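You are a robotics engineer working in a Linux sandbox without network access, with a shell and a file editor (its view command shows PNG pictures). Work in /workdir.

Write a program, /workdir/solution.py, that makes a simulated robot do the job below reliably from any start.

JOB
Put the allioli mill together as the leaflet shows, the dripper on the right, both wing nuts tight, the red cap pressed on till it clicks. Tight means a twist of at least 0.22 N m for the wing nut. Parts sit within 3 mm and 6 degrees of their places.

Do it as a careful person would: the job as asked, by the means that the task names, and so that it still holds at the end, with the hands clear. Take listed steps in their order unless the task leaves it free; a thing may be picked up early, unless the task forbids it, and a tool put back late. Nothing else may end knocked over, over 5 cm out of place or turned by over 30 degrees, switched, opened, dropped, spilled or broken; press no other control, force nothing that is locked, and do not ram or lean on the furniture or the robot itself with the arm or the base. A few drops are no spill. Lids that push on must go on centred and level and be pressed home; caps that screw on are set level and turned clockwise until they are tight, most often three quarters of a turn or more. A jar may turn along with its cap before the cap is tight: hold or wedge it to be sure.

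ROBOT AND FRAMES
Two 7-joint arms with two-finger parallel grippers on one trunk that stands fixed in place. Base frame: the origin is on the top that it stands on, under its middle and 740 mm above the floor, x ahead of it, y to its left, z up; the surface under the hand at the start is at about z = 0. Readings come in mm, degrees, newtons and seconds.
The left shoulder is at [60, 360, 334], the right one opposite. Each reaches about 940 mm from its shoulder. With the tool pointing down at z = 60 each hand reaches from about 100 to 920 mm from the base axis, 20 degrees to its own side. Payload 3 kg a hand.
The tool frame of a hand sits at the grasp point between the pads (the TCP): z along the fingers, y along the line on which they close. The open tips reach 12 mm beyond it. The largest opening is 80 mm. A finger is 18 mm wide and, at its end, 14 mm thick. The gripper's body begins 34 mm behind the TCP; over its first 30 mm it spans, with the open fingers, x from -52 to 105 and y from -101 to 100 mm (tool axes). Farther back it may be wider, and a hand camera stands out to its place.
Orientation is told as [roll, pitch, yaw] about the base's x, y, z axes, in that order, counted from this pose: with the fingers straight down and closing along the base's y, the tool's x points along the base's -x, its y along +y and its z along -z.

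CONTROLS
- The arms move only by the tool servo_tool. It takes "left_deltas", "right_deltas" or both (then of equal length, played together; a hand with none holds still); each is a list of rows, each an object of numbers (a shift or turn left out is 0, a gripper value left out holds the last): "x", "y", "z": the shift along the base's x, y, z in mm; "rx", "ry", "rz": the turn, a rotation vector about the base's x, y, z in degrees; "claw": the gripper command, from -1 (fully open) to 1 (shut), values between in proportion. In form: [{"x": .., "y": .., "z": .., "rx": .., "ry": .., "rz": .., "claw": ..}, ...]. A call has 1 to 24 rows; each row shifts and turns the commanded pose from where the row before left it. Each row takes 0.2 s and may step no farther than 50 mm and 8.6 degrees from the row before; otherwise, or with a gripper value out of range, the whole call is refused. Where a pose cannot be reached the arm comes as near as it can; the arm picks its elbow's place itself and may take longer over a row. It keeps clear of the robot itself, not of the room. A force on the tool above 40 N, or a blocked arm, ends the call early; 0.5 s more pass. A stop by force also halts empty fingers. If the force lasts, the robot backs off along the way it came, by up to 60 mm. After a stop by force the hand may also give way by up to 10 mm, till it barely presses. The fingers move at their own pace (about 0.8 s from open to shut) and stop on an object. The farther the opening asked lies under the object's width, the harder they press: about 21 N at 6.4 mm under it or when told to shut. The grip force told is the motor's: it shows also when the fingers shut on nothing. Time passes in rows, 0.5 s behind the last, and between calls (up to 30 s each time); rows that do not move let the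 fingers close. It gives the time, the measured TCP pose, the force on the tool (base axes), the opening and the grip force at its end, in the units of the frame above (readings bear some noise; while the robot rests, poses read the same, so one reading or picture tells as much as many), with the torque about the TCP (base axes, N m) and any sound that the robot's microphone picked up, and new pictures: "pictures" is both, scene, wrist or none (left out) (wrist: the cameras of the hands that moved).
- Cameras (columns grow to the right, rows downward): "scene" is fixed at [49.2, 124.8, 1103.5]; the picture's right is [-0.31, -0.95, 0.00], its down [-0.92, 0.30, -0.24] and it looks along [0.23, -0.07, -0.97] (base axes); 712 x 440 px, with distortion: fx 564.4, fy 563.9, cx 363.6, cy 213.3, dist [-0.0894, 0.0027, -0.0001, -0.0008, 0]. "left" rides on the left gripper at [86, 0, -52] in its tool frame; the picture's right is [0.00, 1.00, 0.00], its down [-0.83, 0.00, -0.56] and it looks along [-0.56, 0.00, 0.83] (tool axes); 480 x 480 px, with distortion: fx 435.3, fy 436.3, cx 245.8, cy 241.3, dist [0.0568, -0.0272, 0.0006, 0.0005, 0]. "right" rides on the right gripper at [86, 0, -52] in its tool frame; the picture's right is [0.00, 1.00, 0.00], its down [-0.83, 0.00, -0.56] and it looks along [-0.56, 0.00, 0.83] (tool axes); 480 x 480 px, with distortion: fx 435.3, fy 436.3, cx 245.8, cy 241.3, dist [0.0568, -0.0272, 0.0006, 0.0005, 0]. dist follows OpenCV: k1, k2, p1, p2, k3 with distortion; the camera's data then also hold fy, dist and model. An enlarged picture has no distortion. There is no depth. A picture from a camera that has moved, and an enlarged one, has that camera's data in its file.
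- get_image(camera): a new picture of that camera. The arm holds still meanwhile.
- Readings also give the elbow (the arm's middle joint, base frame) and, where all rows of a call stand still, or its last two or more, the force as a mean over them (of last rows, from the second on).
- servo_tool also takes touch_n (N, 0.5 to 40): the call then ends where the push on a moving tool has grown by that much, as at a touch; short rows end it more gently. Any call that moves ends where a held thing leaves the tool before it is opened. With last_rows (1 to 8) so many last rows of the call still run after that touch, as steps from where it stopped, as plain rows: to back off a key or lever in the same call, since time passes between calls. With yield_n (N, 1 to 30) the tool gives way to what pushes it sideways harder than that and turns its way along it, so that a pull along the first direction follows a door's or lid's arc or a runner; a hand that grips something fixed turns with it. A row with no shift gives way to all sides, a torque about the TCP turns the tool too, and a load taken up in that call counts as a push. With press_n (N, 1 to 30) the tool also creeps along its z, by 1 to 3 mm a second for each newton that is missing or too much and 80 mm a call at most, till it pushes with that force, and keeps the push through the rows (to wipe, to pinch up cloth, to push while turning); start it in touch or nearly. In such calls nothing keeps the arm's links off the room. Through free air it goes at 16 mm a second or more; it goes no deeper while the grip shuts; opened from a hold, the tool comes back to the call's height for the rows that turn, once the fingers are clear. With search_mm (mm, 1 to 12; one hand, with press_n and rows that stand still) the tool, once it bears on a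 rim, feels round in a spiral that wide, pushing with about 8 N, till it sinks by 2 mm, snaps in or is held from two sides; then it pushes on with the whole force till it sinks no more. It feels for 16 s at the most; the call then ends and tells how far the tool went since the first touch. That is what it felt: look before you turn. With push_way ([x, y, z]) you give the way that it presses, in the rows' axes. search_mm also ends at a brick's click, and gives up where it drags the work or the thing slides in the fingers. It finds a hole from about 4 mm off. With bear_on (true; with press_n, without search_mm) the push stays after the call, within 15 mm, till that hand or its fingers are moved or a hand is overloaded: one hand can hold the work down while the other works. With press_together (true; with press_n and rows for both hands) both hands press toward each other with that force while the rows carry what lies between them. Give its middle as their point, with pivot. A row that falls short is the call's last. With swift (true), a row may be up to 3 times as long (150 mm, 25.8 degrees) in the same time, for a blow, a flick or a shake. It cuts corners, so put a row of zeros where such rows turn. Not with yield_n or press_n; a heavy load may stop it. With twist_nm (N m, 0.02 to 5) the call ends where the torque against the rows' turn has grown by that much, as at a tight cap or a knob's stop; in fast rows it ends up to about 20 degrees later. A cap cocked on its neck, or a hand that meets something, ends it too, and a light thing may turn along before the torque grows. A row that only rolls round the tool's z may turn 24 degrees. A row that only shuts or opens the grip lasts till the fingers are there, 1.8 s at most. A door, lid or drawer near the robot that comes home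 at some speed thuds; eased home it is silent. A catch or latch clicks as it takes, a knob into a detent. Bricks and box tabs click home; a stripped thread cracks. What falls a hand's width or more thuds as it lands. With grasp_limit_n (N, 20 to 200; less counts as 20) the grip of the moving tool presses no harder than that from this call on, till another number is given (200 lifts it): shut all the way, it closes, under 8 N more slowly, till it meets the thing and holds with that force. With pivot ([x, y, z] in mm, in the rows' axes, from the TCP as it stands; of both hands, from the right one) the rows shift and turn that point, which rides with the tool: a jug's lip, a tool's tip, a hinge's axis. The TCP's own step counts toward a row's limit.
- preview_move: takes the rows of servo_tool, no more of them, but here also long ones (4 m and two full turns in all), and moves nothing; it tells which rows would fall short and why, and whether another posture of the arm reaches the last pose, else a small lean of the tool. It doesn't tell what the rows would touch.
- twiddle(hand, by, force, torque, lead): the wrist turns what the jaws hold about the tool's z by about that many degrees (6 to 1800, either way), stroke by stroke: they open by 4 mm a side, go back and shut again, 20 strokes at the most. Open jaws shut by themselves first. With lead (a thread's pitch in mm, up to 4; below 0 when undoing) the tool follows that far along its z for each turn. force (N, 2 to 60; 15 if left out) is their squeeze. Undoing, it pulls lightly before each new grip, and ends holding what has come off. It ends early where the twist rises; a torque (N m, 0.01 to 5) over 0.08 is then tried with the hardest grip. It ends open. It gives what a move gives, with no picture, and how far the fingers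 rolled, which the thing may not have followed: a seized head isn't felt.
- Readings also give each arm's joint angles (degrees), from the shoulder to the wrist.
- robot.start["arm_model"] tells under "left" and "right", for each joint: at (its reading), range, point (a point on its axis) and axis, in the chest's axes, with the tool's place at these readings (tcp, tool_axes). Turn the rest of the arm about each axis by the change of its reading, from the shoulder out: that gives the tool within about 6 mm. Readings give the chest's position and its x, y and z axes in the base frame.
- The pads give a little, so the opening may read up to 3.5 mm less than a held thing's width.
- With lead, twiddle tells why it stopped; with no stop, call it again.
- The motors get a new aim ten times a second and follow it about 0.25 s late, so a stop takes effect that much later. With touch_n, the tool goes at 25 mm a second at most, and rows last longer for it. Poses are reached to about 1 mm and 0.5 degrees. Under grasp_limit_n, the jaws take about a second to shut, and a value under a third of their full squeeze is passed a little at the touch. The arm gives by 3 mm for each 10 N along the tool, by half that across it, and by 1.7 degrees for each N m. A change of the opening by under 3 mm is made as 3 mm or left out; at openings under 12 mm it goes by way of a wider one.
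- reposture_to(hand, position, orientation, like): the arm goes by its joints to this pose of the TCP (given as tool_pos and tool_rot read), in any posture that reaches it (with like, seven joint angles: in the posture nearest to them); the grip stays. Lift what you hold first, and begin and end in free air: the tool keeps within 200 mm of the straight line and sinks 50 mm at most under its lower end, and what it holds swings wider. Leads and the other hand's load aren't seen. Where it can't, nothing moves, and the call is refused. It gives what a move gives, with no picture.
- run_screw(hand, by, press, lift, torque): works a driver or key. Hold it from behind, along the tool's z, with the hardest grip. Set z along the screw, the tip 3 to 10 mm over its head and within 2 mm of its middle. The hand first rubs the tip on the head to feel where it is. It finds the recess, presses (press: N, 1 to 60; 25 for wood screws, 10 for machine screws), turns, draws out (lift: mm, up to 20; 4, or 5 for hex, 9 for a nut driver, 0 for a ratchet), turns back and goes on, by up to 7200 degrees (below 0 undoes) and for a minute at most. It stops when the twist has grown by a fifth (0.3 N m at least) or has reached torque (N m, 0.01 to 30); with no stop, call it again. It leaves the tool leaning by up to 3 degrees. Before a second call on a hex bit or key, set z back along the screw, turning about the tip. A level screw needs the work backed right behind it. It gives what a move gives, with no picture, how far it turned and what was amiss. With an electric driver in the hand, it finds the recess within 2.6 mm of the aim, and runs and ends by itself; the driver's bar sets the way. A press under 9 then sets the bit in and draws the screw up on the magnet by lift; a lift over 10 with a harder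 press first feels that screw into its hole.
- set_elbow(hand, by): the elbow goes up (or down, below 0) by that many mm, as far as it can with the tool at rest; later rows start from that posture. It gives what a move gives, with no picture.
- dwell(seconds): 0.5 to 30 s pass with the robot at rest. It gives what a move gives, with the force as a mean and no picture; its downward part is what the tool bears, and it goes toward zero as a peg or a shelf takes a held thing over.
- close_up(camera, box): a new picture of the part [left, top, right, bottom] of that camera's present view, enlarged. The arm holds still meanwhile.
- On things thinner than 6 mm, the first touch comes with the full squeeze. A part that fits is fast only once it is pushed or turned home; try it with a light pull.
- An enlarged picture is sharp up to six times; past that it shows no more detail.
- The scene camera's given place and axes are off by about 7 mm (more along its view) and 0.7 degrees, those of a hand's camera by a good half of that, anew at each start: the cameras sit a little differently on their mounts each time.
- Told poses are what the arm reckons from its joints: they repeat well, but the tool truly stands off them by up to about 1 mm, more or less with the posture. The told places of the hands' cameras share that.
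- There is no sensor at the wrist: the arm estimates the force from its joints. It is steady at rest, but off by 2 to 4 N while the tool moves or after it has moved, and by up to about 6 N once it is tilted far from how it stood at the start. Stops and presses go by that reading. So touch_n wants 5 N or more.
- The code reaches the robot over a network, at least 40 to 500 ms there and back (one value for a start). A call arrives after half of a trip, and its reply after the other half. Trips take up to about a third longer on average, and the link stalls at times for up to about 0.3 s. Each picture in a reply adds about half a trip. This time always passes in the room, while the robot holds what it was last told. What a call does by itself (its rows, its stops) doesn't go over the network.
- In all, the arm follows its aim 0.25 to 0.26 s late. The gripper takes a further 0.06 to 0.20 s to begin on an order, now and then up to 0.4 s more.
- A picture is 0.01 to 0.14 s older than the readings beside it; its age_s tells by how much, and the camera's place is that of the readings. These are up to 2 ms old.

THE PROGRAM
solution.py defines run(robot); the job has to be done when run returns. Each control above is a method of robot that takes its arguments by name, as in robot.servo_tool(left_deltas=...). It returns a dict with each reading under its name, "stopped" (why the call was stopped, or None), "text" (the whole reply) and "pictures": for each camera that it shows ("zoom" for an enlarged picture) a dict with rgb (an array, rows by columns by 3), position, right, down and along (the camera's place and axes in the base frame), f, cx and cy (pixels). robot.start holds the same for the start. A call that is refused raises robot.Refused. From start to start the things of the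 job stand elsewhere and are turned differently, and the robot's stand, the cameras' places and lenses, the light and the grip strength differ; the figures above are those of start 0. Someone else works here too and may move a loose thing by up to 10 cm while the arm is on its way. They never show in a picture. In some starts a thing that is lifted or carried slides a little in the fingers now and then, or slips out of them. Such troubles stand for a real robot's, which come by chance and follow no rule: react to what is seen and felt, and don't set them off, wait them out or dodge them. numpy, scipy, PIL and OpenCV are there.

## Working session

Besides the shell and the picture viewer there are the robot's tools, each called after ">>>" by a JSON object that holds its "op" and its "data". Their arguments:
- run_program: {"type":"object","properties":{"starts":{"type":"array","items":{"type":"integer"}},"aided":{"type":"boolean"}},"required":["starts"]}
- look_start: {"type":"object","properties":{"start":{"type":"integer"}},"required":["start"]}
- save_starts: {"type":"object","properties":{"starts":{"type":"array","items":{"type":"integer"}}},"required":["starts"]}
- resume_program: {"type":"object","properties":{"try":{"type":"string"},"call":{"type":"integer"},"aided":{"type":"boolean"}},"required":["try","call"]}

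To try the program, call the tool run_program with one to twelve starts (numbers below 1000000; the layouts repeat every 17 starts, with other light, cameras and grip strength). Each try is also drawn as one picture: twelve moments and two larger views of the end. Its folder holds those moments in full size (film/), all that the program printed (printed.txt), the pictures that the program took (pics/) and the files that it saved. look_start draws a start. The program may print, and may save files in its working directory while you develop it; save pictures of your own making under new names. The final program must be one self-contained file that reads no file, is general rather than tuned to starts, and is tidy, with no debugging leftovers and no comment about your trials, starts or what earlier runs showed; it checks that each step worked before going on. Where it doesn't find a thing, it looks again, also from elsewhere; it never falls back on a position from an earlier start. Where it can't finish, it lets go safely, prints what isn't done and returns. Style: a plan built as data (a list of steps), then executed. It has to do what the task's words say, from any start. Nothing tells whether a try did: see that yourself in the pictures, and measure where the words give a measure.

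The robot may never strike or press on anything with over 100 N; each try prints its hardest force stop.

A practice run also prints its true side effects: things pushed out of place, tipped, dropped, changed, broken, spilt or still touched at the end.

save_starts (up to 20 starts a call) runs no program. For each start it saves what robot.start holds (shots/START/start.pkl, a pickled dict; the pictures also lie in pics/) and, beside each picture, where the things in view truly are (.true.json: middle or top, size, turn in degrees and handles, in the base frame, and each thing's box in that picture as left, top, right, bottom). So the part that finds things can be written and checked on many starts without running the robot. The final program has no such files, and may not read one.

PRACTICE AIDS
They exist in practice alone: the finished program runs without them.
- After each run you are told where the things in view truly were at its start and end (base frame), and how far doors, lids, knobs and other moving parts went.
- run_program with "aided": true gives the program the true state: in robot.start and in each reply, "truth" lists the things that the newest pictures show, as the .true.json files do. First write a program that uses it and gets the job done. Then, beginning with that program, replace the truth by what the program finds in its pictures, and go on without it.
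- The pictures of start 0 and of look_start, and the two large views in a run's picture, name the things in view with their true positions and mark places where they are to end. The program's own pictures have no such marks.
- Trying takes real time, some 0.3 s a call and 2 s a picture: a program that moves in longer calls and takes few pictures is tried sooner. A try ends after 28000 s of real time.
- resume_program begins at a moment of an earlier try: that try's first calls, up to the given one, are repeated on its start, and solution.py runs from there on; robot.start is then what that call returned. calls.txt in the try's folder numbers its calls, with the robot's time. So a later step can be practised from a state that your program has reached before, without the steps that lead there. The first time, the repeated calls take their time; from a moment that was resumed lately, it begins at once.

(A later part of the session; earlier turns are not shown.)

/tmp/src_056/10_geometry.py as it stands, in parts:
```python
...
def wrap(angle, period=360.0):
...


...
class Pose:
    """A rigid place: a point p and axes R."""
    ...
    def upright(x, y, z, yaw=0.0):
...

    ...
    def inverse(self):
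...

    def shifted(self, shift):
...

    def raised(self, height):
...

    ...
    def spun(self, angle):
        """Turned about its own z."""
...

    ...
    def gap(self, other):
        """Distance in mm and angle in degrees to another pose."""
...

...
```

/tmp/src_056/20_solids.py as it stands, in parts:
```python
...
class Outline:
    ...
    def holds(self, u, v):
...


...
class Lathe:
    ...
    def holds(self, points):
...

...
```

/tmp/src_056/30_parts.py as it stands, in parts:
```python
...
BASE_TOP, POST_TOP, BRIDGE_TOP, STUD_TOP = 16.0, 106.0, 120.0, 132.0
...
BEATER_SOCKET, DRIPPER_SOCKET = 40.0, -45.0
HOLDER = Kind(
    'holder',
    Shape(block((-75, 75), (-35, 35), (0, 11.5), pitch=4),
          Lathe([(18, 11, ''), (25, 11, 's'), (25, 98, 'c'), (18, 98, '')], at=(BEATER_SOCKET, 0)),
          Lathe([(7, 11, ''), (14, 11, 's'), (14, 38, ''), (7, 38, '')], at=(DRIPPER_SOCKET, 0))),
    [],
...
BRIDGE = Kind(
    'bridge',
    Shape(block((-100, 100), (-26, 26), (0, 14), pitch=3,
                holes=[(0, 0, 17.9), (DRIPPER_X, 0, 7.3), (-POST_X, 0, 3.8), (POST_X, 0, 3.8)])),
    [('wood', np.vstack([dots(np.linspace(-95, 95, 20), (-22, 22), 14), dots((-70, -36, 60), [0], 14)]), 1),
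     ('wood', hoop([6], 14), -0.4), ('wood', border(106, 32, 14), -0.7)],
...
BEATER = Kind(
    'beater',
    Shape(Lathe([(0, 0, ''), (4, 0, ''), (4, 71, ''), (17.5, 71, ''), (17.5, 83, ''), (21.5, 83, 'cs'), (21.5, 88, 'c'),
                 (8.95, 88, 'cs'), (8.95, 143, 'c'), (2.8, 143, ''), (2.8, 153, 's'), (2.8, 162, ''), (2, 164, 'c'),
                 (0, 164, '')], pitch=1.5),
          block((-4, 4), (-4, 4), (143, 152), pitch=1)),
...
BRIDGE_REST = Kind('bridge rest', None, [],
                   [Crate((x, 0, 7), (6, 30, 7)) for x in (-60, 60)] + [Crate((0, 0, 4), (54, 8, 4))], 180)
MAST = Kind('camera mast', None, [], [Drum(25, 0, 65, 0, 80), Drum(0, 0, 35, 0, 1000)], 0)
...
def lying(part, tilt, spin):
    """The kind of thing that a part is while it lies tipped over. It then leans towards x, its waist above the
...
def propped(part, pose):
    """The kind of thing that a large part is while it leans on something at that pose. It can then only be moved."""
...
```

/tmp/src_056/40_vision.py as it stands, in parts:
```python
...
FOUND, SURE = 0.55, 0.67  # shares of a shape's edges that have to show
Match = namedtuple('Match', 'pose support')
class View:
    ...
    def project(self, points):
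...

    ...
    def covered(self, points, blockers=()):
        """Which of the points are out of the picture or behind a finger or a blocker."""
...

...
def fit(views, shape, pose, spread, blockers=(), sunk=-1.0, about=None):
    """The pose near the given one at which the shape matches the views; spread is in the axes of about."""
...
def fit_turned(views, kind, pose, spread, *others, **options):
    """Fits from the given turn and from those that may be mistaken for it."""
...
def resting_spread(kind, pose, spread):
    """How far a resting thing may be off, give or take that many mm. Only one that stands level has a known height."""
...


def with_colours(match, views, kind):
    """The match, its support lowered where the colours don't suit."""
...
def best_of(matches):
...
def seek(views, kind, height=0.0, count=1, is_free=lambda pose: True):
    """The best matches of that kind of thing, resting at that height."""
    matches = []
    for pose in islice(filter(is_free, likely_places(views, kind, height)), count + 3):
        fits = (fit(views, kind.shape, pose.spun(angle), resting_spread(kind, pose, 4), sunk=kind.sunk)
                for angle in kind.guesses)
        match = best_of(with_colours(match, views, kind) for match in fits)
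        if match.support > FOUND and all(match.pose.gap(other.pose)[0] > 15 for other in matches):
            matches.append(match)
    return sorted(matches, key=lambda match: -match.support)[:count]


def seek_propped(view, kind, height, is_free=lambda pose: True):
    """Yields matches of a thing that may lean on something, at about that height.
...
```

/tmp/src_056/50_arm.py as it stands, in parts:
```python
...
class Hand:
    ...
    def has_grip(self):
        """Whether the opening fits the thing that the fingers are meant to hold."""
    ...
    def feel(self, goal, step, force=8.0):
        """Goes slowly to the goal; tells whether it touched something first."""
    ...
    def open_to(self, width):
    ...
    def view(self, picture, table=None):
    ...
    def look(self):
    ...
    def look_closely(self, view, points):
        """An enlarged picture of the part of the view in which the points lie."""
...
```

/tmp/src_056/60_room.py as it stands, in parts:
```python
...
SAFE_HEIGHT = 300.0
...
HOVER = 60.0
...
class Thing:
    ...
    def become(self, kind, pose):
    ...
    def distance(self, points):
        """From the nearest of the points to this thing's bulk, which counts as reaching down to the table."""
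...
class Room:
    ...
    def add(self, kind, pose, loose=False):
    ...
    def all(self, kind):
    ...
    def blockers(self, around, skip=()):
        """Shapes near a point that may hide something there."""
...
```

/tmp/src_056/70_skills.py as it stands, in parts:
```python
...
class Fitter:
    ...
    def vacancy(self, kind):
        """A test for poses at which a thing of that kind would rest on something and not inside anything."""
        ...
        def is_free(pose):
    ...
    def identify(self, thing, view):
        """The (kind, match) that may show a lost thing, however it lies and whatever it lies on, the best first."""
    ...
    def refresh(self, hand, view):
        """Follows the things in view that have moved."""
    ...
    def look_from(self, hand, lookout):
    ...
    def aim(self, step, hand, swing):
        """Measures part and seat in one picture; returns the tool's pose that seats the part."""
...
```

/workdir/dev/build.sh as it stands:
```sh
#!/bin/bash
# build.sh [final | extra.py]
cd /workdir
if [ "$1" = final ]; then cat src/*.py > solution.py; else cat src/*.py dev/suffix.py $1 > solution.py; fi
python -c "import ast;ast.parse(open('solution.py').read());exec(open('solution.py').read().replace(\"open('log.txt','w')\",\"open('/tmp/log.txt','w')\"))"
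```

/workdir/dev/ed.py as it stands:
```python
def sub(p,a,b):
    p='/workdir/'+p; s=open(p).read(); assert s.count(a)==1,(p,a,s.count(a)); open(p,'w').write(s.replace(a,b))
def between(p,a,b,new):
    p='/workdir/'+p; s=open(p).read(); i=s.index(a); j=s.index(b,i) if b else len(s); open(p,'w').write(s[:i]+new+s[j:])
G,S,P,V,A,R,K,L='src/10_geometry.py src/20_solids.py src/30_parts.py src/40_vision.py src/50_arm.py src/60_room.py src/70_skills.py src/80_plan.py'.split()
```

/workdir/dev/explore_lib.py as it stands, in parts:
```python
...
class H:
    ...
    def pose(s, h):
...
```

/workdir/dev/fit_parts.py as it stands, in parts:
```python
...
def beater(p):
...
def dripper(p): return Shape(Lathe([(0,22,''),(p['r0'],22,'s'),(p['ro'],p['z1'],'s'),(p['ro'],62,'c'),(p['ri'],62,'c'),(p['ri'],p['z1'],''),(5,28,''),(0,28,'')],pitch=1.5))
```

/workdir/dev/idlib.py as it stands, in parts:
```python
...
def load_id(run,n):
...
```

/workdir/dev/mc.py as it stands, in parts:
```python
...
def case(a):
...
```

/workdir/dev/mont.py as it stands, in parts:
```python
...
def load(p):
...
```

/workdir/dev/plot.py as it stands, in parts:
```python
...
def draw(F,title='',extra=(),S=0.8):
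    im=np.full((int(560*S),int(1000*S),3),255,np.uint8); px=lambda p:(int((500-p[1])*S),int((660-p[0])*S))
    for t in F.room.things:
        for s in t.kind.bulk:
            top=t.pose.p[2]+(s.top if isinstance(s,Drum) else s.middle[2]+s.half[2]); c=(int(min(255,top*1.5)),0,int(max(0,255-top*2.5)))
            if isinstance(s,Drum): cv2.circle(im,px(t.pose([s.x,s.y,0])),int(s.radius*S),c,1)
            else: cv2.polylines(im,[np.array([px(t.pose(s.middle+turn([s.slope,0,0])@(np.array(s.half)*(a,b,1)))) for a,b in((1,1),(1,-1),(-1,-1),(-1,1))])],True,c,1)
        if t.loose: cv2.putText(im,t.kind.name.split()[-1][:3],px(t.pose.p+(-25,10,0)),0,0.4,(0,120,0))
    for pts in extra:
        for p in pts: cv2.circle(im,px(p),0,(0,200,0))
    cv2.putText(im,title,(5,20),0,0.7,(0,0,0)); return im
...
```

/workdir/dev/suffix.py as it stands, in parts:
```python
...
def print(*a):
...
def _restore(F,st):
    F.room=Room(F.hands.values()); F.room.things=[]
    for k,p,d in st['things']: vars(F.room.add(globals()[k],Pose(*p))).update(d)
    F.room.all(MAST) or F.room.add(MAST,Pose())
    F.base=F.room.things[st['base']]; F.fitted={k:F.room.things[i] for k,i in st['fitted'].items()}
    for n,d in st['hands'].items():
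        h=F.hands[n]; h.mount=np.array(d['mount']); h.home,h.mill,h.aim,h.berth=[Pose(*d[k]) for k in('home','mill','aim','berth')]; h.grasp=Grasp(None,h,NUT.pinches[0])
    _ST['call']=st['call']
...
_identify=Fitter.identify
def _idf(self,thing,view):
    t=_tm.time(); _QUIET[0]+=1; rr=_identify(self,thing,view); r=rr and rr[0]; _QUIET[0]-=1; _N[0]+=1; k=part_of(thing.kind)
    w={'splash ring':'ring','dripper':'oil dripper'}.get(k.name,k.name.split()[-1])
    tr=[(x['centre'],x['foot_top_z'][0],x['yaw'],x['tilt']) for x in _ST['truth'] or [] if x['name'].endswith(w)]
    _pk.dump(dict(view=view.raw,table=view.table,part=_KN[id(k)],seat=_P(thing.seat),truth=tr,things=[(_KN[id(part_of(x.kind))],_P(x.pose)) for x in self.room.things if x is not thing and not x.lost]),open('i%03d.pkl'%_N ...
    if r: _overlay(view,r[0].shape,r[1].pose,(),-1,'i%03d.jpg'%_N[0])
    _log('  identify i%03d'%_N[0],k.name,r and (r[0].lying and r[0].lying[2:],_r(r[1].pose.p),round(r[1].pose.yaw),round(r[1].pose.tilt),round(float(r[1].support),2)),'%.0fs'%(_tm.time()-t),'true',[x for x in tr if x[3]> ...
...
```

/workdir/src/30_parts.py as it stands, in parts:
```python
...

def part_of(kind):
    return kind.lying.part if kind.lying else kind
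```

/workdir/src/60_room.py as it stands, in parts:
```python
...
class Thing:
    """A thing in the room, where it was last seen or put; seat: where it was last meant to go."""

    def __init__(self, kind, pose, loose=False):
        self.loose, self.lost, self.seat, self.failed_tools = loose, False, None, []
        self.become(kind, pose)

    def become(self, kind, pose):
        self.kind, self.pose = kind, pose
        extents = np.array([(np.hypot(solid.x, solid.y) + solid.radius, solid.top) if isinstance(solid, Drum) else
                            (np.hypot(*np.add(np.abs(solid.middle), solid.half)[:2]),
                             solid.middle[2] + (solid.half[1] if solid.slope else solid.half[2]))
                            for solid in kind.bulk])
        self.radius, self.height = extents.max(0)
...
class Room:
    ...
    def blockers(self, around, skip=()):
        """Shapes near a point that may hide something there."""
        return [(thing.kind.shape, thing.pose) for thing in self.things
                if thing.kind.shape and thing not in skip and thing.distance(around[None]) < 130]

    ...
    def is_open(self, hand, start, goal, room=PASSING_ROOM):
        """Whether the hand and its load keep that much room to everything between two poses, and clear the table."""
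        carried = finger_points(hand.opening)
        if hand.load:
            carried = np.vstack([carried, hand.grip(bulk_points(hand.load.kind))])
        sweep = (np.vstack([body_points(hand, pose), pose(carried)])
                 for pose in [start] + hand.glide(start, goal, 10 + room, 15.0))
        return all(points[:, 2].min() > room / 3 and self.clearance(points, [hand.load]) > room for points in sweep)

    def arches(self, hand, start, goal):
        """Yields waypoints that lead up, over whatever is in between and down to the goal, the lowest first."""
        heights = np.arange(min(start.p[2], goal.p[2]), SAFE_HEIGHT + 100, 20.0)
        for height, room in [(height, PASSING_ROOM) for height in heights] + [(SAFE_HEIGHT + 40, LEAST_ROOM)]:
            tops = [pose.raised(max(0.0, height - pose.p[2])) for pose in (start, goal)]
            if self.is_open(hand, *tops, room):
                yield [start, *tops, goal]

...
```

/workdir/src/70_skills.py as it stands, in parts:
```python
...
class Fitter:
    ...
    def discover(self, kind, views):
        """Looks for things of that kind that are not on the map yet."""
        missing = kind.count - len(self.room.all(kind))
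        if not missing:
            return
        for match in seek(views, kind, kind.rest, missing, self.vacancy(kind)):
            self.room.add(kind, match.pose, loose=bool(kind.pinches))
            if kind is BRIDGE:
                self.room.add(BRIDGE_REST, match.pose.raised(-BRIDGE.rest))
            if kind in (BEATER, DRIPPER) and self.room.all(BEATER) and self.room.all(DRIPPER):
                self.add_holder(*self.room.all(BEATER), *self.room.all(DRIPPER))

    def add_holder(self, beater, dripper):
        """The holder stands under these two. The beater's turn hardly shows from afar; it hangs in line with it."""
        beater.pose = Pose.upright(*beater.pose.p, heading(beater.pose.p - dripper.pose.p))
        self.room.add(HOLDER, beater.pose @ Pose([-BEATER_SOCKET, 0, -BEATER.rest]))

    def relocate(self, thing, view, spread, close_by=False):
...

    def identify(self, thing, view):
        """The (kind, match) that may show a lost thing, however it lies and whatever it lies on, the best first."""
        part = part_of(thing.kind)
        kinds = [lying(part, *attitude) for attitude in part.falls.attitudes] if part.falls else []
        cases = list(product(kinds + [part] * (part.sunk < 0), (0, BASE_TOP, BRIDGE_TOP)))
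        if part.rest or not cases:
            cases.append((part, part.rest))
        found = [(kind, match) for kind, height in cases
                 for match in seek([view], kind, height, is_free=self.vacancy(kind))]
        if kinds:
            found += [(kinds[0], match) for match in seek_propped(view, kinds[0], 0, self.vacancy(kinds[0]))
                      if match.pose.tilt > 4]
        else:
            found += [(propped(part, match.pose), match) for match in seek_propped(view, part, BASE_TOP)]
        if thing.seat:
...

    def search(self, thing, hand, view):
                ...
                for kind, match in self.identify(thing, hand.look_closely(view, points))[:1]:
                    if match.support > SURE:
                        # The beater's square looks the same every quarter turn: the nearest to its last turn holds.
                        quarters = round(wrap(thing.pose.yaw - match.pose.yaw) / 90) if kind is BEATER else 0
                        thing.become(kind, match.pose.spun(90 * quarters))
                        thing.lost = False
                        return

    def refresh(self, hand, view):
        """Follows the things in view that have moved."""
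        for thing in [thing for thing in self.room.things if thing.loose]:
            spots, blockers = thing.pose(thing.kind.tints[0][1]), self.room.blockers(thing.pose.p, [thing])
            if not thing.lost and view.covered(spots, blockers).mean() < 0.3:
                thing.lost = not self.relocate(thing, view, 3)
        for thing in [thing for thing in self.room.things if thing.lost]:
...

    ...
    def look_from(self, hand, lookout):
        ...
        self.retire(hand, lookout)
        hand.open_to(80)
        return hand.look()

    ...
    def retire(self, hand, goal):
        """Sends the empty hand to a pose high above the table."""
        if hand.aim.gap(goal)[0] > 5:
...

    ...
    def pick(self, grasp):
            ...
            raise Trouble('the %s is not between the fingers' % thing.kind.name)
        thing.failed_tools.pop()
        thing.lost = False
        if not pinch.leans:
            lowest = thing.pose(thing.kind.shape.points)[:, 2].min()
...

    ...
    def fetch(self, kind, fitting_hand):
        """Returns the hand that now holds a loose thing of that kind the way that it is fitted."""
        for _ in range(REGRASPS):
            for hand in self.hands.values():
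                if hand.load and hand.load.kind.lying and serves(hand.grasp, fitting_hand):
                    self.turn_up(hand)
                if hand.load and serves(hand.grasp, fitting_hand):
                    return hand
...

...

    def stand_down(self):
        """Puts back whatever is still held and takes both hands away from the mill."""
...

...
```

```bash
cd /workdir; cat > /tmp/e.py <<'E'
exec(open('/workdir/dev/ed.py').read())
sub(R,'''    """A thing in the room, where it was last seen or put; seat: where it was last meant to go."""

    def __init__(self, kind, pose, loose=False):
        self.loose, self.lost, self.seat, self.failed_tools = loose, False, None, []
''','''    """A thing in the room, where it was last seen or put.
    stand: what it rests in until it is taken; seat: where it was last meant to go."""

    def __init__(self, kind, pose, loose=False):
        self.loose, self.lost, self.stand, self.seat, self.failed_tools = loose, False, None, None, []
''')
sub(K,'''            self.room.add(kind, match.pose, loose=bool(kind.pinches))
            if kind is BRIDGE:
                self.room.add(BRIDGE_REST''','''            thing = self.room.add(kind, match.pose, loose=bool(kind.pinches))
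            if kind is BRIDGE:
                thing.stand = self.room.add(BRIDGE_REST''')
sub(K,'''        self.room.add(HOLDER, beater.pose @ Pose([-BEATER_SOCKET, 0, -BEATER.rest]))
''','''        beater.stand = dripper.stand = self.room.add(HOLDER, beater.pose @ Pose([-BEATER_SOCKET, 0, -BEATER.rest]))

    def follow_stand(self, thing, pose, view):
        """The thing has turned up at that pose on its stand: the stand has been moved, with all that is on it."""
        stand, moved = thing.stand, pose @ thing.pose.inverse() @ thing.stand.pose
        if stand.kind is HOLDER:
            guesses = (Pose(pose.p).spun(angle) @ stand.pose.shifted(-thing.pose.p) for angle in range(-60, 61, 15))
            moved = best_of(fit([view], HOLDER.shape, guess, (2, 2, 0, 0, 0, 6)) for guess in guesses).pose
        for other in self.room.things:
            if other.stand is stand:
                other.pose = moved @ stand.pose.inverse() @ other.pose
        stand.pose = moved
''')
sub(K,'''                 for match in seek([view], kind, height, is_free=self.vacancy(kind))]
''','''                 for match in seek([view], off_the_table(kind) if height else kind, height, 1, self.vacancy(kind))]
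''')
sub(K,'''                    if match.support > SURE:
                        # The beater's square looks the same every quarter turn: the nearest to its last turn holds.
                        quarters = round(wrap(thing.pose.yaw - match.pose.yaw) / 90) if kind is BEATER else 0
                        thing.become(kind, match.pose.spun(90 * quarters))
                        thing.lost = False
                        return
''','''                    if match.support > SURE:
                        self.regain(thing, kind, match.pose, view)
                        return

    def regain(self, thing, kind, pose, view):
        """Takes note of where and how a lost thing has turned up."""
        if thing.stand and not kind.lying and abs(pose.p[2] - kind.rest) < 0.1 and pose.gap(thing.pose)[0] > 8:
            self.follow_stand(thing, pose, view)
        # The beater's square looks the same every quarter turn: the nearest to its last turn holds.
        quarters = round(wrap(thing.pose.yaw - pose.yaw) / 90) if kind is BEATER else 0
        thing.become(kind, pose.spun(90 * quarters))
        thing.lost = False
''')
sub(K,"self.room.things if thing.loose]:\n            spots","self.room.things if thing.loose and thing is not hand.load]:\n            spots")
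sub(K,'''        hand.open_to(80)
        return hand.look()''','''        if not hand.load:
            hand.open_to(80)
        return hand.look()''')
sub(K,'''        thing.failed_tools.pop()
        thing.lost = False
''','''        thing.failed_tools.pop()
        thing.lost, thing.stand = False, None
''')
sub(K,'''        """Returns the hand that now holds a loose thing of that kind the way that it is fitted."""
''','''        """Returns the hand that now holds a loose thing of that kind the way that it is fitted.
        A hand that holds it already has had a mishap, and first looks whether anything has moved."""
        for hand in self.hands.values():
            if hand.load:
                self.refresh(hand, self.look_from(hand, hand.home))
''')
between(K,'''        if hand.load:
            hand.open_to(0)
            if hand.has_grip():''','''    def stand_down''','''        if hand.load:
            hand.open_to(0)
            if not hand.has_grip():
                hand.load.pose = Pose.upright(*hand.pose.p[:2], 0, (hand.pose @ hand.grip).yaw)
                hand.load.lost, hand.load = True, None
            elif hand.load.kind.sunk < 0:
                hand.grasp = hand.grasp._replace(pinch=hand.grasp.pinch._replace(leans=()))
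        if hand.grasp and hand.pose.p[2] < SAFE_HEIGHT:
            if not hand.load:
                hand.open_to(max(hand.opening, hand.grasp.opening))
            hand.feel(hand.aim.raised(HOVER), 5.0, force=15.0)

''')
sub(K,'"""Sends the empty hand to a pose high above the table."""','"""Sends the hand to a pose high above the table."""')
sub(P,'''def part_of(kind):''','''def off_the_table(kind):
    """How a thing looks where the table's blue is not behind it."""
    own = kind.tints[0][0]
    return kind._replace(tints=[(own, points, -weight) if colour == 'blue' and weight > 0 else (colour, points, weight)
                                for colour, points, weight in kind.tints])


def part_of(kind):''')
sub(V,'''        if match.support > FOUND and all(match.pose.gap(other.pose)[0] > 15 for other in matches):
''','''        apart = all(match.pose.gap(other.pose)[0] > 15 for other in matches)
        if match.support > FOUND and apart and is_free(Pose.upright(*match.pose.p[:2], height, match.pose.yaw)):
''')
sub('dev/suffix.py',"    F.room.all(MAST) or","    for t in F.room.things:\n        if t.loose and t.kind.rest and abs(t.pose.p[2]-t.kind.rest)<1: t.stand=(F.room.all(BRIDGE_REST if t.kind is BRIDGE else HOLDER)+[None])[0]\n    F.room.all(MAST) or")
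E
python /tmp/e.py; dev/build.sh; awk 'length>120' src/*.py; ls dev; sed -n 1,60p src/40_vision.py
```

```text
armfit.py
brief.sh
build.sh
cover.py
drops.py
drops2.py
ed.py
explore_lib.py
fit_base.py
fit_parts.py
idlib.py
kin.py
lib.py
mc.py
mont.py
nuts.py
plan_test.py
plot.py
rec.sh
refine.py
resume.sh
show.sh
state.py
stats.py
suffix.py
surv.py
test_seek.py
vis.py


# ------------------------------------------------------------------ vision

TABLE_TINT = np.array([0.80, 1.0, 1.19], np.float32)
# colour: (hue from, hue to, least saturation, most saturation, least brightness, most brightness)
COLOURS = {
    'blue': (185, 235, 0.17, 1.0, 0.3, 3.0),
    'pale': (-60, 300, 0.0, 0.16, 0.8, 4.0),
    'yellow': (36, 75, 0.2, 1.0, 0.15, 4.0),
    'wood': (20, 42, 0.2, 0.62, 0.85, 4.0),
    'brown': (0, 38, 0.15, 0.75, 0.1, 0.95),
    'green': (90, 172, 0.18, 1.0, 0.1, 3.0),
    'red': (-25, 13, 0.2, 1.0, 0.3, 4.0),
}
FOUND, SURE = 0.55, 0.67  # shares of a shape's edges that have to show

Match = namedtuple('Match', 'pose support')


class View:
    """One picture, with the place of its camera and of the fingers that stand in its way."""

    def __init__(self, picture, mount, fingers, table=None):
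        axes = np.array([picture['right'], picture['down'], picture['along']], float).T
        self.told = Pose(picture['position'], Rotation.from_matrix(axes).as_matrix())
        self.camera = self.told.nudged(mount)
        self.fingers = list(fingers)
        self.focal = np.array([picture['f'], picture.get('fy', picture['f'])], float)
        self.centre = np.array([picture['cx'], picture['cy']], float)
        self.distortion = np.array(picture.get('dist', np.zeros(5)), float)
        self.rgb = np.asarray(picture['rgb'], np.float32)
        self.size = np.array(self.rgb.shape[1::-1])
        smooth = cv2.GaussianBlur(np.sqrt(self.rgb * 255), (0, 0), 0.8)
        self.image = 1.5 * smooth - 0.5 * smooth.mean(2, keepdims=True)  # colour counts for more than shade
        dx, dy = (cv2.Sobel(self.image, cv2.CV_32F, *order, scale=1 / 8) for order in ((1, 0), (0, 1)))
        energy = (dx * dx + dy * dy).sum(2)
        self.grain = max(2.5, 2.5 * float(np.sqrt(np.median(energy))))
        lines = np.dstack([(dx * dx - dy * dy).sum(2), 2 * (dx * dy).sum(2)])
        self.lines = lines / (energy + (2 * self.grain) ** 2)[..., None]
        self.table = self.table_colour() if table is None else table
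        self.masks = {}

    def table_colour(self):
        """The table serves as the grey card."""
        colours = cv2.GaussianBlur(self.rgb, (0, 0), 0.8)[::3, ::3].reshape(-1, 3)
        red, green, blue = colours.T
        table = colours[(blue > 1.2 * red) & (blue > 1.03 * green)]
        return np.median(table, 0) if len(table) > 500 else TABLE_TINT * np.median(green)

    def pixels(self, seen):
        """Pixels of points given in the camera's axes."""
        flat = np.clip(seen[..., :2] / np.maximum(seen[..., 2:], 1.0), -1.2, 1.2)
        x, y = flat[..., 0], flat[..., 1]
        square = x * x + y * y
        k1, k2, p1, p2, k3 = self.distortion
        gain = 1 + square * (k1 + square * (k2 + square * k3))
        bent = np.stack([x * gain + 2 * p1 * x * y + p2 * (square + 2 * x * x),
                         y * gain + p1 * (square + 2 * y * y) + 2 * p2 * x * y], -1)
        return bent * self.focal + self.centre
```

```bash
cd /workdir; cat dev/idlib.py; ls runs/*/i*.pkl | wc -l; sed -n 60,128p src/40_vision.py
```

```text
exec(open('/workdir/dev/state.py').read())
def load_id(run,n):
    f='/workdir/runs/%s/i%03d.pkl'%(run,n); d=pickle.load(open(f,'rb')); v=rawview(d['view'],'/workdir/runs/'+run); v.table=d['table']
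    F=Fitter(FakeRobot(0)); F.room.things=[]
    for k,p in d['things']: F.room.add(globals()[k],Pose(*p),bool(globals()[k].pinches))
    F.base=F.room.all(BASE)[0]; th=F.room.add(globals()[d['part']],Pose(),True); th.lost=True; th.seat=d['seat'] and Pose(*d['seat'])
    return F,th,v,d['truth']
2144
        return bent * self.focal + self.centre

    def project(self, points):
        return self.pixels(self.camera.local(points))

    def field(self, height):
        """Where the picture's corners lie on a level plane."""
        corners = (np.array(list(product(*zip((0, 0), self.size)))) - self.centre) / self.focal
        rays = np.column_stack([corners, np.ones(4)]) @ self.camera.R.T
        return (self.camera.p + rays * (height - self.camera.p[2]) / np.minimum(rays[:, 2:], -0.5))[:, :2]

    def inside(self, pixels, margin=3):
        return ((pixels > margin) & (pixels < self.size - 1 - margin)).all(-1)

    def covered(self, points, blockers=()):
        """Which of the points are out of the picture or behind a finger or a blocker."""
        covered = ~self.inside(self.project(points)) | (self.camera.local(points)[:, 2] < 15)
        for shape, pose in self.fingers + list(blockers):
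            rest = np.flatnonzero(~covered)
            covered[rest] = shape.hides(pose.local(points[rest]), pose.local(self.camera.p))
        return covered

    def mask(self, colour):
        """Where the picture has that colour; 'clear': where it is free of fingers."""
        if not self.masks:
            balanced = cv2.GaussianBlur(self.rgb, (0, 0), 0.8) * (TABLE_TINT / self.table)
            hue, saturation, value = cv2.split(cv2.cvtColor(balanced, cv2.COLOR_RGB2HSV))
            hue = np.where(hue > 300, hue - 360, hue)
            for name, (h0, h1, s0, s1, v0, v1) in COLOURS.items():
                self.masks[name] = ((hue >= h0) & (hue <= h1) & (saturation >= s0) & (saturation <= s1)
                                    & (value >= v0) & (value <= v1)).astype(np.float32)
            self.masks['clear'] = np.ones(hue.shape, np.float32)
            for shape, pose in self.fingers:
                corners = self.project(pose(shape.points))
                cv2.fillConvexPoly(self.masks['clear'], cv2.convexHull(corners.astype(np.int32)), 0)
        return self.masks[colour]

    def edge_offsets(self, pixels, normals, reach):
        """For each pixel, the distance along its normal to the likeliest edge, and that edge's weight."""
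        steps = np.arange(-reach - 1, reach + 1.01, 0.5)
        sideways = normals[:, ::-1] * (-1, 1)
        spots = pixels[:, None] + steps[:, None] * normals[:, None]
        profile = sum(sample(self.image, spots + side * sideways[:, None]) for side in (-1, 0, 1)) / 3
        slope = np.linalg.norm(profile[:, 2:] - profile[:, :-2], axis=2)
        steps = steps[2:-2]
        before, here, after = slope[:, :-2], slope[:, 1:-1], slope[:, 2:]
        merit = ((here >= before) & (here > after)) * np.sqrt(here) * np.exp(-1.2 * (steps / reach) ** 2)
        best = np.arange(len(pixels)), merit.argmax(1)
        bend = np.minimum(before[best] - 2 * here[best] + after[best], -1e-6)
        weight = np.clip((here[best] - 0.6 * self.grain) / (3 * self.grain), 0, 1) * (merit[best] > 0)
        return steps[best[1]] + np.clip(0.25 * (before[best] - after[best]) / bend, -0.5, 0.5), weight

    def line_agreement(self, pixels, normals, blur):
        """For each column of pixels: how well its points lie on edges that run their way."""
        doubled = np.stack([normals[:, 0] ** 2 - normals[:, 1] ** 2, 2 * normals.prod(1)], 1).astype(np.float32)
        lines = sample(cv2.GaussianBlur(self.lines, (0, 0), blur), pixels, 0)
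        return (1 + blur) * np.einsum('ptk,pk->t', lines, doubled) / len(pixels)


def sample(image, pixels, outside=None):
    """The image's values at a table of pixels."""
    mode = dict(borderMode=cv2.BORDER_REPLICATE) if outside is None else dict(borderValue=outside)
    return cv2.remap(image, pixels.astype(np.float32), None, cv2.INTER_LINEAR, **mode)


class Sight:
    """A shape in a view; placing gives its pose in the camera's axes for a change of the unknowns."""

    def __init__(self, view, shape, placing, blockers=(), sunk=-1.0):
```

```bash
cd /workdir; cat > /tmp/t.py <<'E'
exec(open('/workdir/dev/idlib.py').read())
for n in map(int,sys.argv[2:]):
    F,th,v,tr=load_id(sys.argv[1],n); t=time.time(); r=F.identify(th,v)
    print(n,'%.0fs'%(time.time()-t),[(k.lying and k.lying[2:],np.round(m.pose.p).tolist(),round(m.pose.yaw),round(m.pose.tilt),round(float(m.support),2)) for k,m in r[:4]],flush=True)
E
(python /tmp/t.py 056_start270 80 81 86 87 91 92 97 99 103 113 > /tmp/o1.txt &  python /tmp/t.py 056_start270 117 119 123 144 167 178 179 183 184 206 > /tmp/o2.txt; wait); cat /tmp/o1.txt /tmp/o2.txt; python dev/mont.py -c 4 -s 380 runs/056_start270/{i080,i097,i099,i119,i178,i179,i183,i184}.jpg
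```

```text
Traceback (most recent call last):
  File "/tmp/t.py", line 3, in <module>
    F,th,v,tr=load_id(sys.argv[1],n); t=time.time(); r=F.identify(th,v)
              ~~~~~~~^^^^^^^^^^^^^^^
  File "<string>", line 4, in load_id
AttributeError: 'NoneType' object has no attribute 'things' and no __dict__ for setting new attributes
Traceback (most recent call last):
  File "/tmp/t.py", line 3, in <module>
    F,th,v,tr=load_id(sys.argv[1],n); t=time.time(); r=F.identify(th,v)
              ~~~~~~~^^^^^^^^^^^^^^^
  File "<string>", line 4, in load_id
AttributeError: 'NoneType' object has no attribute 'things' and no __dict__ for setting new attributes
```

View /tmp/m.png

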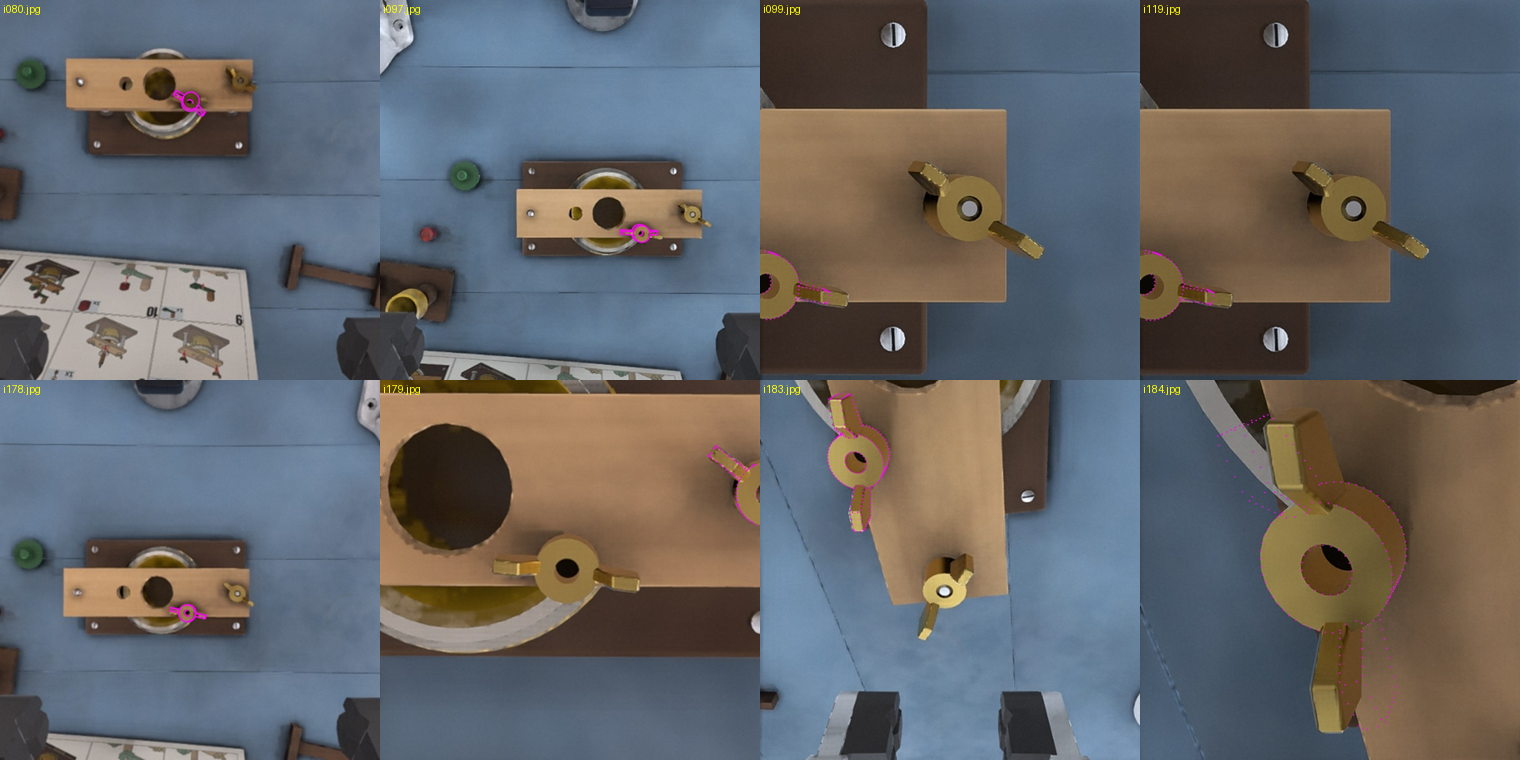

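```bash
cd /workdir; sed -i 's/F=Fitter(FakeRobot(0)); F.room.things=\[\]/F=Fitter(FakeRobot(0)); F.room=Room(F.hands.values()); F.room.things=[]/' dev/idlib.py; (python /tmp/t.py 056_start270 80 81 86 87 91 92 97 99 103 113 > /tmp/o1.txt &  python /tmp/t.py 056_start270 117 119 123 144 167 178 179 183 184 206 > /tmp/o2.txt; wait); cat /tmp/o1.txt /tmp/o2.txt | cut -c1-200
```

```text
80 21s [((90, 108), [265.0, 92.0, 16.0], -70, 2, 0.72), ((125, 90), [262.0, 89.0, 16.0], 115, 1, 0.68), (None, [267.0, 95.0, 16.0], 48, 0, 0.59)]
81 18s []
86 21s [((90, 108), [261.0, 127.0, -0.0], 131, 1, 0.71), ((90, 72), [261.0, 128.0, -0.0], 118, 3, 0.68), ((90, 72), [264.0, 125.0, 10.0], 125, 10, 0.67), ((180, 90), [262.0, 125.0, -0.0], 162, 3, 0.66
87 18s []
91 18s [((180, 90), [332.0, 46.0, 16.0], 153, 4, 0.58)]
92 16s []
97 20s [((90, 72), [304.0, 122.0, -0.0], -5, 1, 0.81), ((125, 90), [339.0, 54.0, 16.0], 13, 5, 0.75), ((90, 108), [304.0, 120.0, -0.0], -4, 1, 0.75), ((125, 90), [310.0, 124.0, -0.0], -118, 0, 0.73)]
99 20s [((180, 90), [331.0, 54.0, 16.0], 164, 7, 0.55)]
103 21s [((125, 90), [77.0, 215.0, -0.0], 110, 6, 0.57)]
113 20s [((180, 90), [334.0, 47.0, 16.0], -33, 2, 0.64)]
117 21s [((90, 108), [304.0, 121.0, -0.0], -8, 2, 0.79), ((180, 90), [304.0, 127.0, -0.0], 143, 2, 0.72), ((90, 72), [308.0, 131.0, 0.0], 167, 1, 0.71), ((90, 72), [305.0, 128.0, -10.0], -6, 6, 0.71)]
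119 20s []
123 18s []
144 18s [((90, 72), [404.0, -51.0, -0.0], -121, 7, 0.58), ((90, 90), [503.0, -10.0, 1.0], 77, 2, 0.56), ((125, 90), [419.0, -43.0, -0.0], 93, 4, 0.56)]
167 20s [((90, 108), [253.0, 233.0, 0.0], -167, 1, 0.61), ((90, 90), [252.0, 237.0, -0.0], -167, 1, 0.57), ((180, 90), [257.0, 230.0, 0.0], 128, 6, 0.56), ((180, 90), [256.0, 48.0, 16.0], -143, 7, 0.5
178 19s [((180, 90), [334.0, 47.0, 16.0], 147, 5, 0.63), ((90, 72), [311.0, 104.0, -5.0], -87, 34, 0.58), ((90, 72), [353.0, -35.0, 16.0], 2, 6, 0.58)]
179 15s []
183 21s [((180, 90), [304.0, 171.0, -0.0], -51, 2, 0.59), ((125, 90), [360.0, 17.0, 16.0], 14, 12, 0.56), ((90, 72), [323.0, 205.0, 0.0], 155, 5, 0.56), ((90, 108), [302.0, 157.0, -0.0], 1, 1, 0.55)]
184 19s []
206 18s [((180, 90), [330.0, 56.0, 16.0], 161, 8, 0.73), (None, [330.0, 55.0, 16.0], 75, 0, 0.56)]
```

```bash
cd /workdir; cat > /tmp/e.py <<'E'
exec(open('/workdir/dev/ed.py').read())
between(K,'''    def identify(self, thing, view):''','''    def regain(''','''    def identify(self, thing, view, hints=()):
        """The (kind, match) that may show a lost thing, however it lies and whatever it lies on, the best first.
        hints: such pairs from another picture."""
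        part = part_of(thing.kind)
        kinds = [lying(part, *attitude) for attitude in part.falls.attitudes] if part.falls else []
        cases = list(product(kinds + [part] * (part.sunk < 0), (0, BASE_TOP, BRIDGE_TOP)))
        if part.rest or not cases:
            cases.append((part, part.rest))
        found = [(kind, match) for kind, height in cases
                 for match in seek([view], off_the_table(kind) if height else kind, height, 1, self.vacancy(kind))]
        if kinds:
            found += [(kinds[0], match) for match in seek_propped(view, kinds[0], 0, self.vacancy(kinds[0]))
                      if match.pose.tilt > 4]
        else:
            found += [(propped(part, match.pose), match) for match in seek_propped(view, part, BASE_TOP)]
        for kind, (pose, _) in hints:
            match = fit([view], kind.shape, pose, resting_spread(kind, pose, 1), sunk=kind.sunk)
            found.append((kind, match._replace(support=0.95 * match.support)))
        found = [(kind, match) for kind, match in found if match.support > FOUND and self.shows(view, kind, match.pose)]
        if thing.seat and view.covered(thing.seat(part.shape.points)).mean() < 0.7:
            match = fit_turned([view], part, thing.seat, (6, 6, 4, 6, 6, 8 if part.period else 0),
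                               self.room.blockers(thing.seat.p), part.sunk)
            found.append((part, with_colours(match, [view], part._replace(tints=part.tints[:1]))))
        return sorted((case for case in found if case[1].support > FOUND), key=lambda case: -case[1].support)

    def shows(self, view, kind, pose):
        """Whether a thing at that pose would be seen, rather than the known things before it."""
        points = pose(kind.shape.points[kind.shape.points[:, 2] > kind.sunk])
        return view.covered(points, self.room.blockers(pose.p)).mean() < 0.55

    def search(self, thing, hand, view):
        """Looks for a lost thing in the view, and makes sure of it in an enlarged picture."""
        thing.lost, tried = True, []
        cases = self.identify(thing, view)
        for kind, match in cases:
            points = match.pose(kind.shape.points)
            middle = view.project(points.mean(0))
            if len(tried) < 3 and all(np.linalg.norm(middle - other) > 30 for other in tried):
                tried.append(middle)
                for kind, match in self.identify(thing, hand.look_closely(view, points), cases)[:1]:
                    if match.support > SURE:
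                        self.regain(thing, kind, match.pose, view)
                        return

''')
sub(R,'''                if thing.kind.shape and thing not in skip and thing.distance(around[None]) < 130]''','''                if thing.kind.shape and not thing.lost and thing not in skip and thing.distance(around[None]) < 130]''')
sub('dev/suffix.py','def _idf(self,thing,view):','def _idf(self,thing,view,hints=()):')
sub('dev/suffix.py','rr=_identify(self,thing,view)','rr=_identify(self,thing,view,hints)')
sub('dev/idlib.py',"bool(globals()[k].pinches))","bool(globals()[k].pinches) and not (p[0][2]>17 and abs(p[0][0]-300)<10))")
E
python /tmp/e.py; dev/build.sh; awk 'length>120' src/*.py; grep -n "class Shape" -A32 src/20_solids.py
cat > /tmp/t.py <<'E'
exec(open('/workdir/dev/idlib.py').read())
def show(n,t,r): print(n,'%.0fs'%(time.time()-t),[(k.lying and k.lying[2:],np.round(m.pose.p).astype(int).tolist(),round(m.pose.yaw),round(m.pose.tilt),round(float(m.support),2)) for k,m in r[:4]],flush=True)
for a in sys.argv[2:]:
    r=()
    for j,n in enumerate(map(int,a.split(','))):
        F,th,v,tr=load_id(sys.argv[1],n); t=time.time(); q=F.identify(th,v,r); show(('  ' if j else '')+str(n),t,q); r=r if j else q
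E
(python /tmp/t.py 056_start270 80,81 86,87 91,92 97,99 103 113,114 > /tmp/o1.txt &  python /tmp/t.py 056_start270 117,119 144 167 178,179 183,184 204,206 > /tmp/o2.txt; wait); cat /tmp/o1.txt /tmp/o2.txt | cut -c1-200
```

```text
119:class Shape:
120-    """Solids fixed together, with their foot at z = 0."""
121-
122-    def __init__(self, *solids):
123-        self.solids = solids
124-        self.points = self.edges(np.array([0.0, 1e4, 0.0]))[0]
125-        self.low, self.high = self.points.min(0) - 1, self.points.max(0) + 1
126-
127-    def edges(self, eye):
128-        pieces = [piece for solid in self.solids for piece in solid.edges(eye)]
129-        return np.vstack([piece[0] for piece in pieces]), np.vstack([piece[1] for piece in pieces])
130-
131-    def holds(self, points):
132-        return np.any([solid.holds(points) for solid in self.solids], axis=0)
133-
134-    def hides(self, points, eye):
135-        """Which of the points this shape hides from the eye (all in its own axes)."""
136-        rays = unit(eye - points)
137-        rays = np.where(np.abs(rays) < 1e-6, 1e-6, rays)
138-        walls = np.stack([(self.low - points) / rays, (self.high - points) / rays])
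139-        enter = np.maximum(walls.min(0).max(1), 0.0)
140-        leave = np.minimum(walls.max(0).min(1), np.linalg.norm(eye - points, axis=1))
141-        crossing = np.flatnonzero(leave > enter)
142-        hidden = np.zeros(len(points), bool)
143-        if len(crossing):
144-            count = int(np.clip((leave - enter)[crossing].max() / 0.8, 8, 120))
145-            steps = enter[crossing, None] + (leave - enter)[crossing, None] * np.linspace(0, 1, count) ** 1.5
146-            hidden[crossing] = self.holds(points[crossing, None] + steps[..., None] * rays[crossing, None]).any(1)
147-        return hidden
80 29s [((180, 90), [321, 31, 120], -35, 8, 0.74), (None, [321, 32, 120], 74, 0, 0.68), ((90, 72), [327, 25, 120], -49, 5, 0.68), ((90, 108), [326, 33, 120], 21, 2, 0.68)]
  81 27s [(None, [319, 32, 120], 82, 0, 0.75)]
86 29s [(None, [319, 32, 120], 83, 0, 0.83), ((180, 90), [318, 32, 120], -13, 3, 0.72), ((125, 90), [323, 25, 120], -74, 3, 0.71), ((90, 90), [323, 25, 120], -74, 2, 0.67)]
  87 29s [(None, [319, 32, 120], 83, 0, 0.82)]
91 27s [((180, 90), [320, 31, 120], 167, 7, 0.84), (None, [319, 32, 120], 84, 0, 0.82), ((90, 90), [323, 31, 120], 20, 1, 0.66), ((125, 90), [326, 36, 120], 42, 4, 0.62)]
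  92 26s [(None, [319, 32, 120], 84, 0, 0.82), (None, [319, 32, 120], 84, 0, 0.78), ((180, 90), [318, 32, 120], -13, 0, 0.61), ((180, 90), [321, 31, 120], 168, 8, 0.59)]
97 28s [(None, [319, 33, 120], 95, 0, 0.83), ((180, 90), [318, 30, 120], 180, 1, 0.82), ((90, 72), [323, 3, 120], 177, 5, 0.71), ((125, 90), [314, 32, 120], 178, 4, 0.61)]
  99 27s [(None, [320, 33, 120], 84, 0, 0.88), ((180, 90), [319, 31, 119], -12, 3, 0.77), ((180, 90), [319, 31, 119], 178, 2, 0.6), (None, [320, 33, 120], 109, 0, 0.58)]
103 29s [(None, [319, 33, 120], 83, 0, 0.87), ((125, 90), [77, 215, 0], 110, 6, 0.57)]
113 28s [((180, 90), [320, 31, 120], -14, 6, 0.87), (None, [319, 31, 120], 105, 0, 0.69), ((90, 72), [322, 32, 120], 12, 3, 0.68), ((90, 108), [324, 35, 120], 30, 3, 0.63)]
  114 24s [(None, [319, 32, 120], 84, 0, 0.83), ((180, 90), [318, 32, 120], -13, 0, 0.58)]
117 30s [(None, [319, 33, 120], 81, 0, 0.87), ((180, 90), [319, 31, 120], -13, 3, 0.8), ((90, 90), [323, -9, 120], -176, 6, 0.61), ((90, 72), [326, 38, 120], 37, 4, 0.59)]
  119 28s [(None, [320, 33, 120], 84, 0, 0.95), (None, [320, 33, 120], 84, 0, 0.9), ((180, 90), [319, 31, 119], 167, 3, 0.85), ((180, 90), [319, 31, 119], -13, 3, 0.82)]
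144 26s [(None, [320, 33, 120], 83, 0, 0.91), ((90, 90), [503, -10, 1], 77, 2, 0.56)]
167 30s [(None, [319, 33, 120], 66, 0, 0.63), ((90, 108), [253, 233, 0], -167, 1, 0.61), ((90, 90), [252, 237, 0], -167, 1, 0.57), ((180, 90), [257, 230, 0], 128, 6, 0.56)]
178 30s [((180, 90), [320, 33, 120], -12, 7, 0.86), (None, [319, 32, 120], 84, 0, 0.77), ((90, 90), [320, 20, 120], 37, 3, 0.63), ((90, 108), [315, 10, 120], -95, 1, 0.6)]
  179 25s [(None, [319, 32, 120], 83, 0, 0.83), (None, [319, 32, 120], 83, 0, 0.8), ((180, 90), [321, 32, 120], -12, 8, 0.62), ((180, 90), [318, 32, 120], 167, 0, 0.59)]
183 29s [(None, [320, 33, 120], 84, 0, 0.89)]
  184 29s [(None, [320, 33, 120], 84, 0, 0.72), (None, [320, 33, 120], 83, 0, 0.69)]
204 27s [(None, [319, 33, 120], 81, 0, 0.88), ((180, 90), [320, 35, 120], 170, 11, 0.84), ((90, 90), [322, 4, 120], 176, 5, 0.67), ((90, 72), [326, 37, 120], 36, 3, 0.63)]
  206 26s []
```

```bash
cd /workdir; cat > /tmp/e.py <<'E'
exec(open('/workdir/dev/ed.py').read())
sub(K,'''            found.append((kind, match._replace(support=0.95 * match.support)))
''','''            found.append((kind, with_colours(Match(match.pose, 0.95 * match.support), [view], off_the_table(kind))))
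''')
E
python /tmp/e.py; awk 'length>120' src/*.py; python /tmp/t.py 056_start270 80,81 97,99 | cut -c1-200; dev/resume.sh 056_start264 right_wing_nut crank_to_the_left
```

```text
80 28s [((180, 90), [321, 31, 120], -35, 8, 0.74), (None, [321, 32, 120], 74, 0, 0.68), ((90, 72), [327, 25, 120], -49, 5, 0.68), ((90, 108), [326, 33, 120], 21, 2, 0.68)]
  81 27s [(None, [319, 32, 120], 82, 0, 0.75)]
97 28s [(None, [319, 33, 120], 95, 0, 0.83), ((180, 90), [318, 30, 120], 180, 1, 0.82), ((90, 72), [323, 3, 120], 177, 5, 0.71), ((125, 90), [314, 32, 120], 178, 4, 0.61)]
  99 37s [(None, [320, 33, 120], 84, 0, 0.88), ((180, 90), [319, 31, 119], -12, 3, 0.77), ((180, 90), [319, 31, 119], 178, 2, 0.6), (None, [320, 33, 120], 109, 0, 0.58)]
try 056_start264 call 237
```

>>> {"op": "resume_program", "data": {"try": "056_start264", "call": 237}}

```text
start 264: the program ran to its end; ended at 958 s after 196 calls; force stops 2, the hardest at 42 N; side effects: none; picture: runs/057_start264/film.png
truly, at the start (base frame, mm): small yellow mortar middle [312.0, 212.0, 31.0], turned -85.0 degrees; splash ring middle [353.0, 362.0, 13.0], turned -112.0 degrees; mill bridge middle [515.0, 276.0, 21.0], turned -57.0 degrees; amber oil dripper middle [402.0, -226.0, 47.0], turned -88.0 degrees; dripper lid middle [314.0, -263.0, 12.0], turned -92.0 degrees; beater middle [405.0, -311.0, 97.0], turned -88.0 degrees; green crank middle [315.0, -346.0, 20.0], turned -138.0 degrees; wing nut middle [189.0, -125.0, 11.0], turned -78.0 degrees; wing nut middle [237.0, -179.0, 11.0], turned -76.0 degrees; red hub cap middle [242.0, -339.0, 9.0], turned -80.0 degrees; beater holder middle [404.0, -271.0, 49.0], turned -88.0 degrees; allioli mill leaflet middle [585.0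, -91.0, 133.0], turned -82.0 degrees; bridge rest middle [515.0, 276.0, 7.0], turned -57.0 degrees
truly, at the end (base frame, mm): small yellow mortar middle [300.0, 0.0, 49.0], turned -101.0 degrees; splash ring middle [300.0, -1.0, 86.0], turned -126.0 degrees; mill bridge middle [300.0, 0.0, 113.0], turned -90.0 degrees; amber oil dripper middle [419.0, -407.0, 47.0], turned -104.0 degrees; dripper lid middle [314.0, -263.0, 12.0], turned -92.0 degrees; beater middle [396.0, -489.0, 97.0], turned -120.0 degrees; green crank middle [315.0, -346.0, 20.0], turned -138.0 degrees; wing nut middle [300.0, -85.0, 131.0], turned 161.0 degrees; wing nut middle [300.0, 85.0, 131.0], turned 142.0 degrees; red hub cap middle [242.0, -339.0, 9.0], turned -80.0 degrees; beater holder middle [408.0, -450.0, 49.0], turned -105.0 degrees
right wing nut: the right hand was stopped: stopped in row 17 (right hand): the force on the tool passed its limit at 40 N (the re
right wing nut: the wing nut is not where it was
right wing nut: the right hand was stopped: stopped in row 5 (right hand): the held thing left the tool; the commanded pose is now
right wing nut: the right hand was stopped: stopped in row 15 (right hand): the force on the tool passed its limit at 42 N (the re
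right wing nut: the right hand was stopped: stopped in row 7 (right hand): the held thing left the tool; the commanded pose is now
beater: the beater is out of reach
beater: the beater is out of reach
beater: the beater is out of reach
beater: the beater is out of reach
beater: the beater is out of reach
beater: the beater is out of reach
beater: the beater is out of reach
beater: the beater is out of reach
beater: the beater is out of reach
beater: the beater is out of reach
gave up at the step "beater"
Not done: beater, dripper, dripper lid, crank, red cap, crank to the left
```

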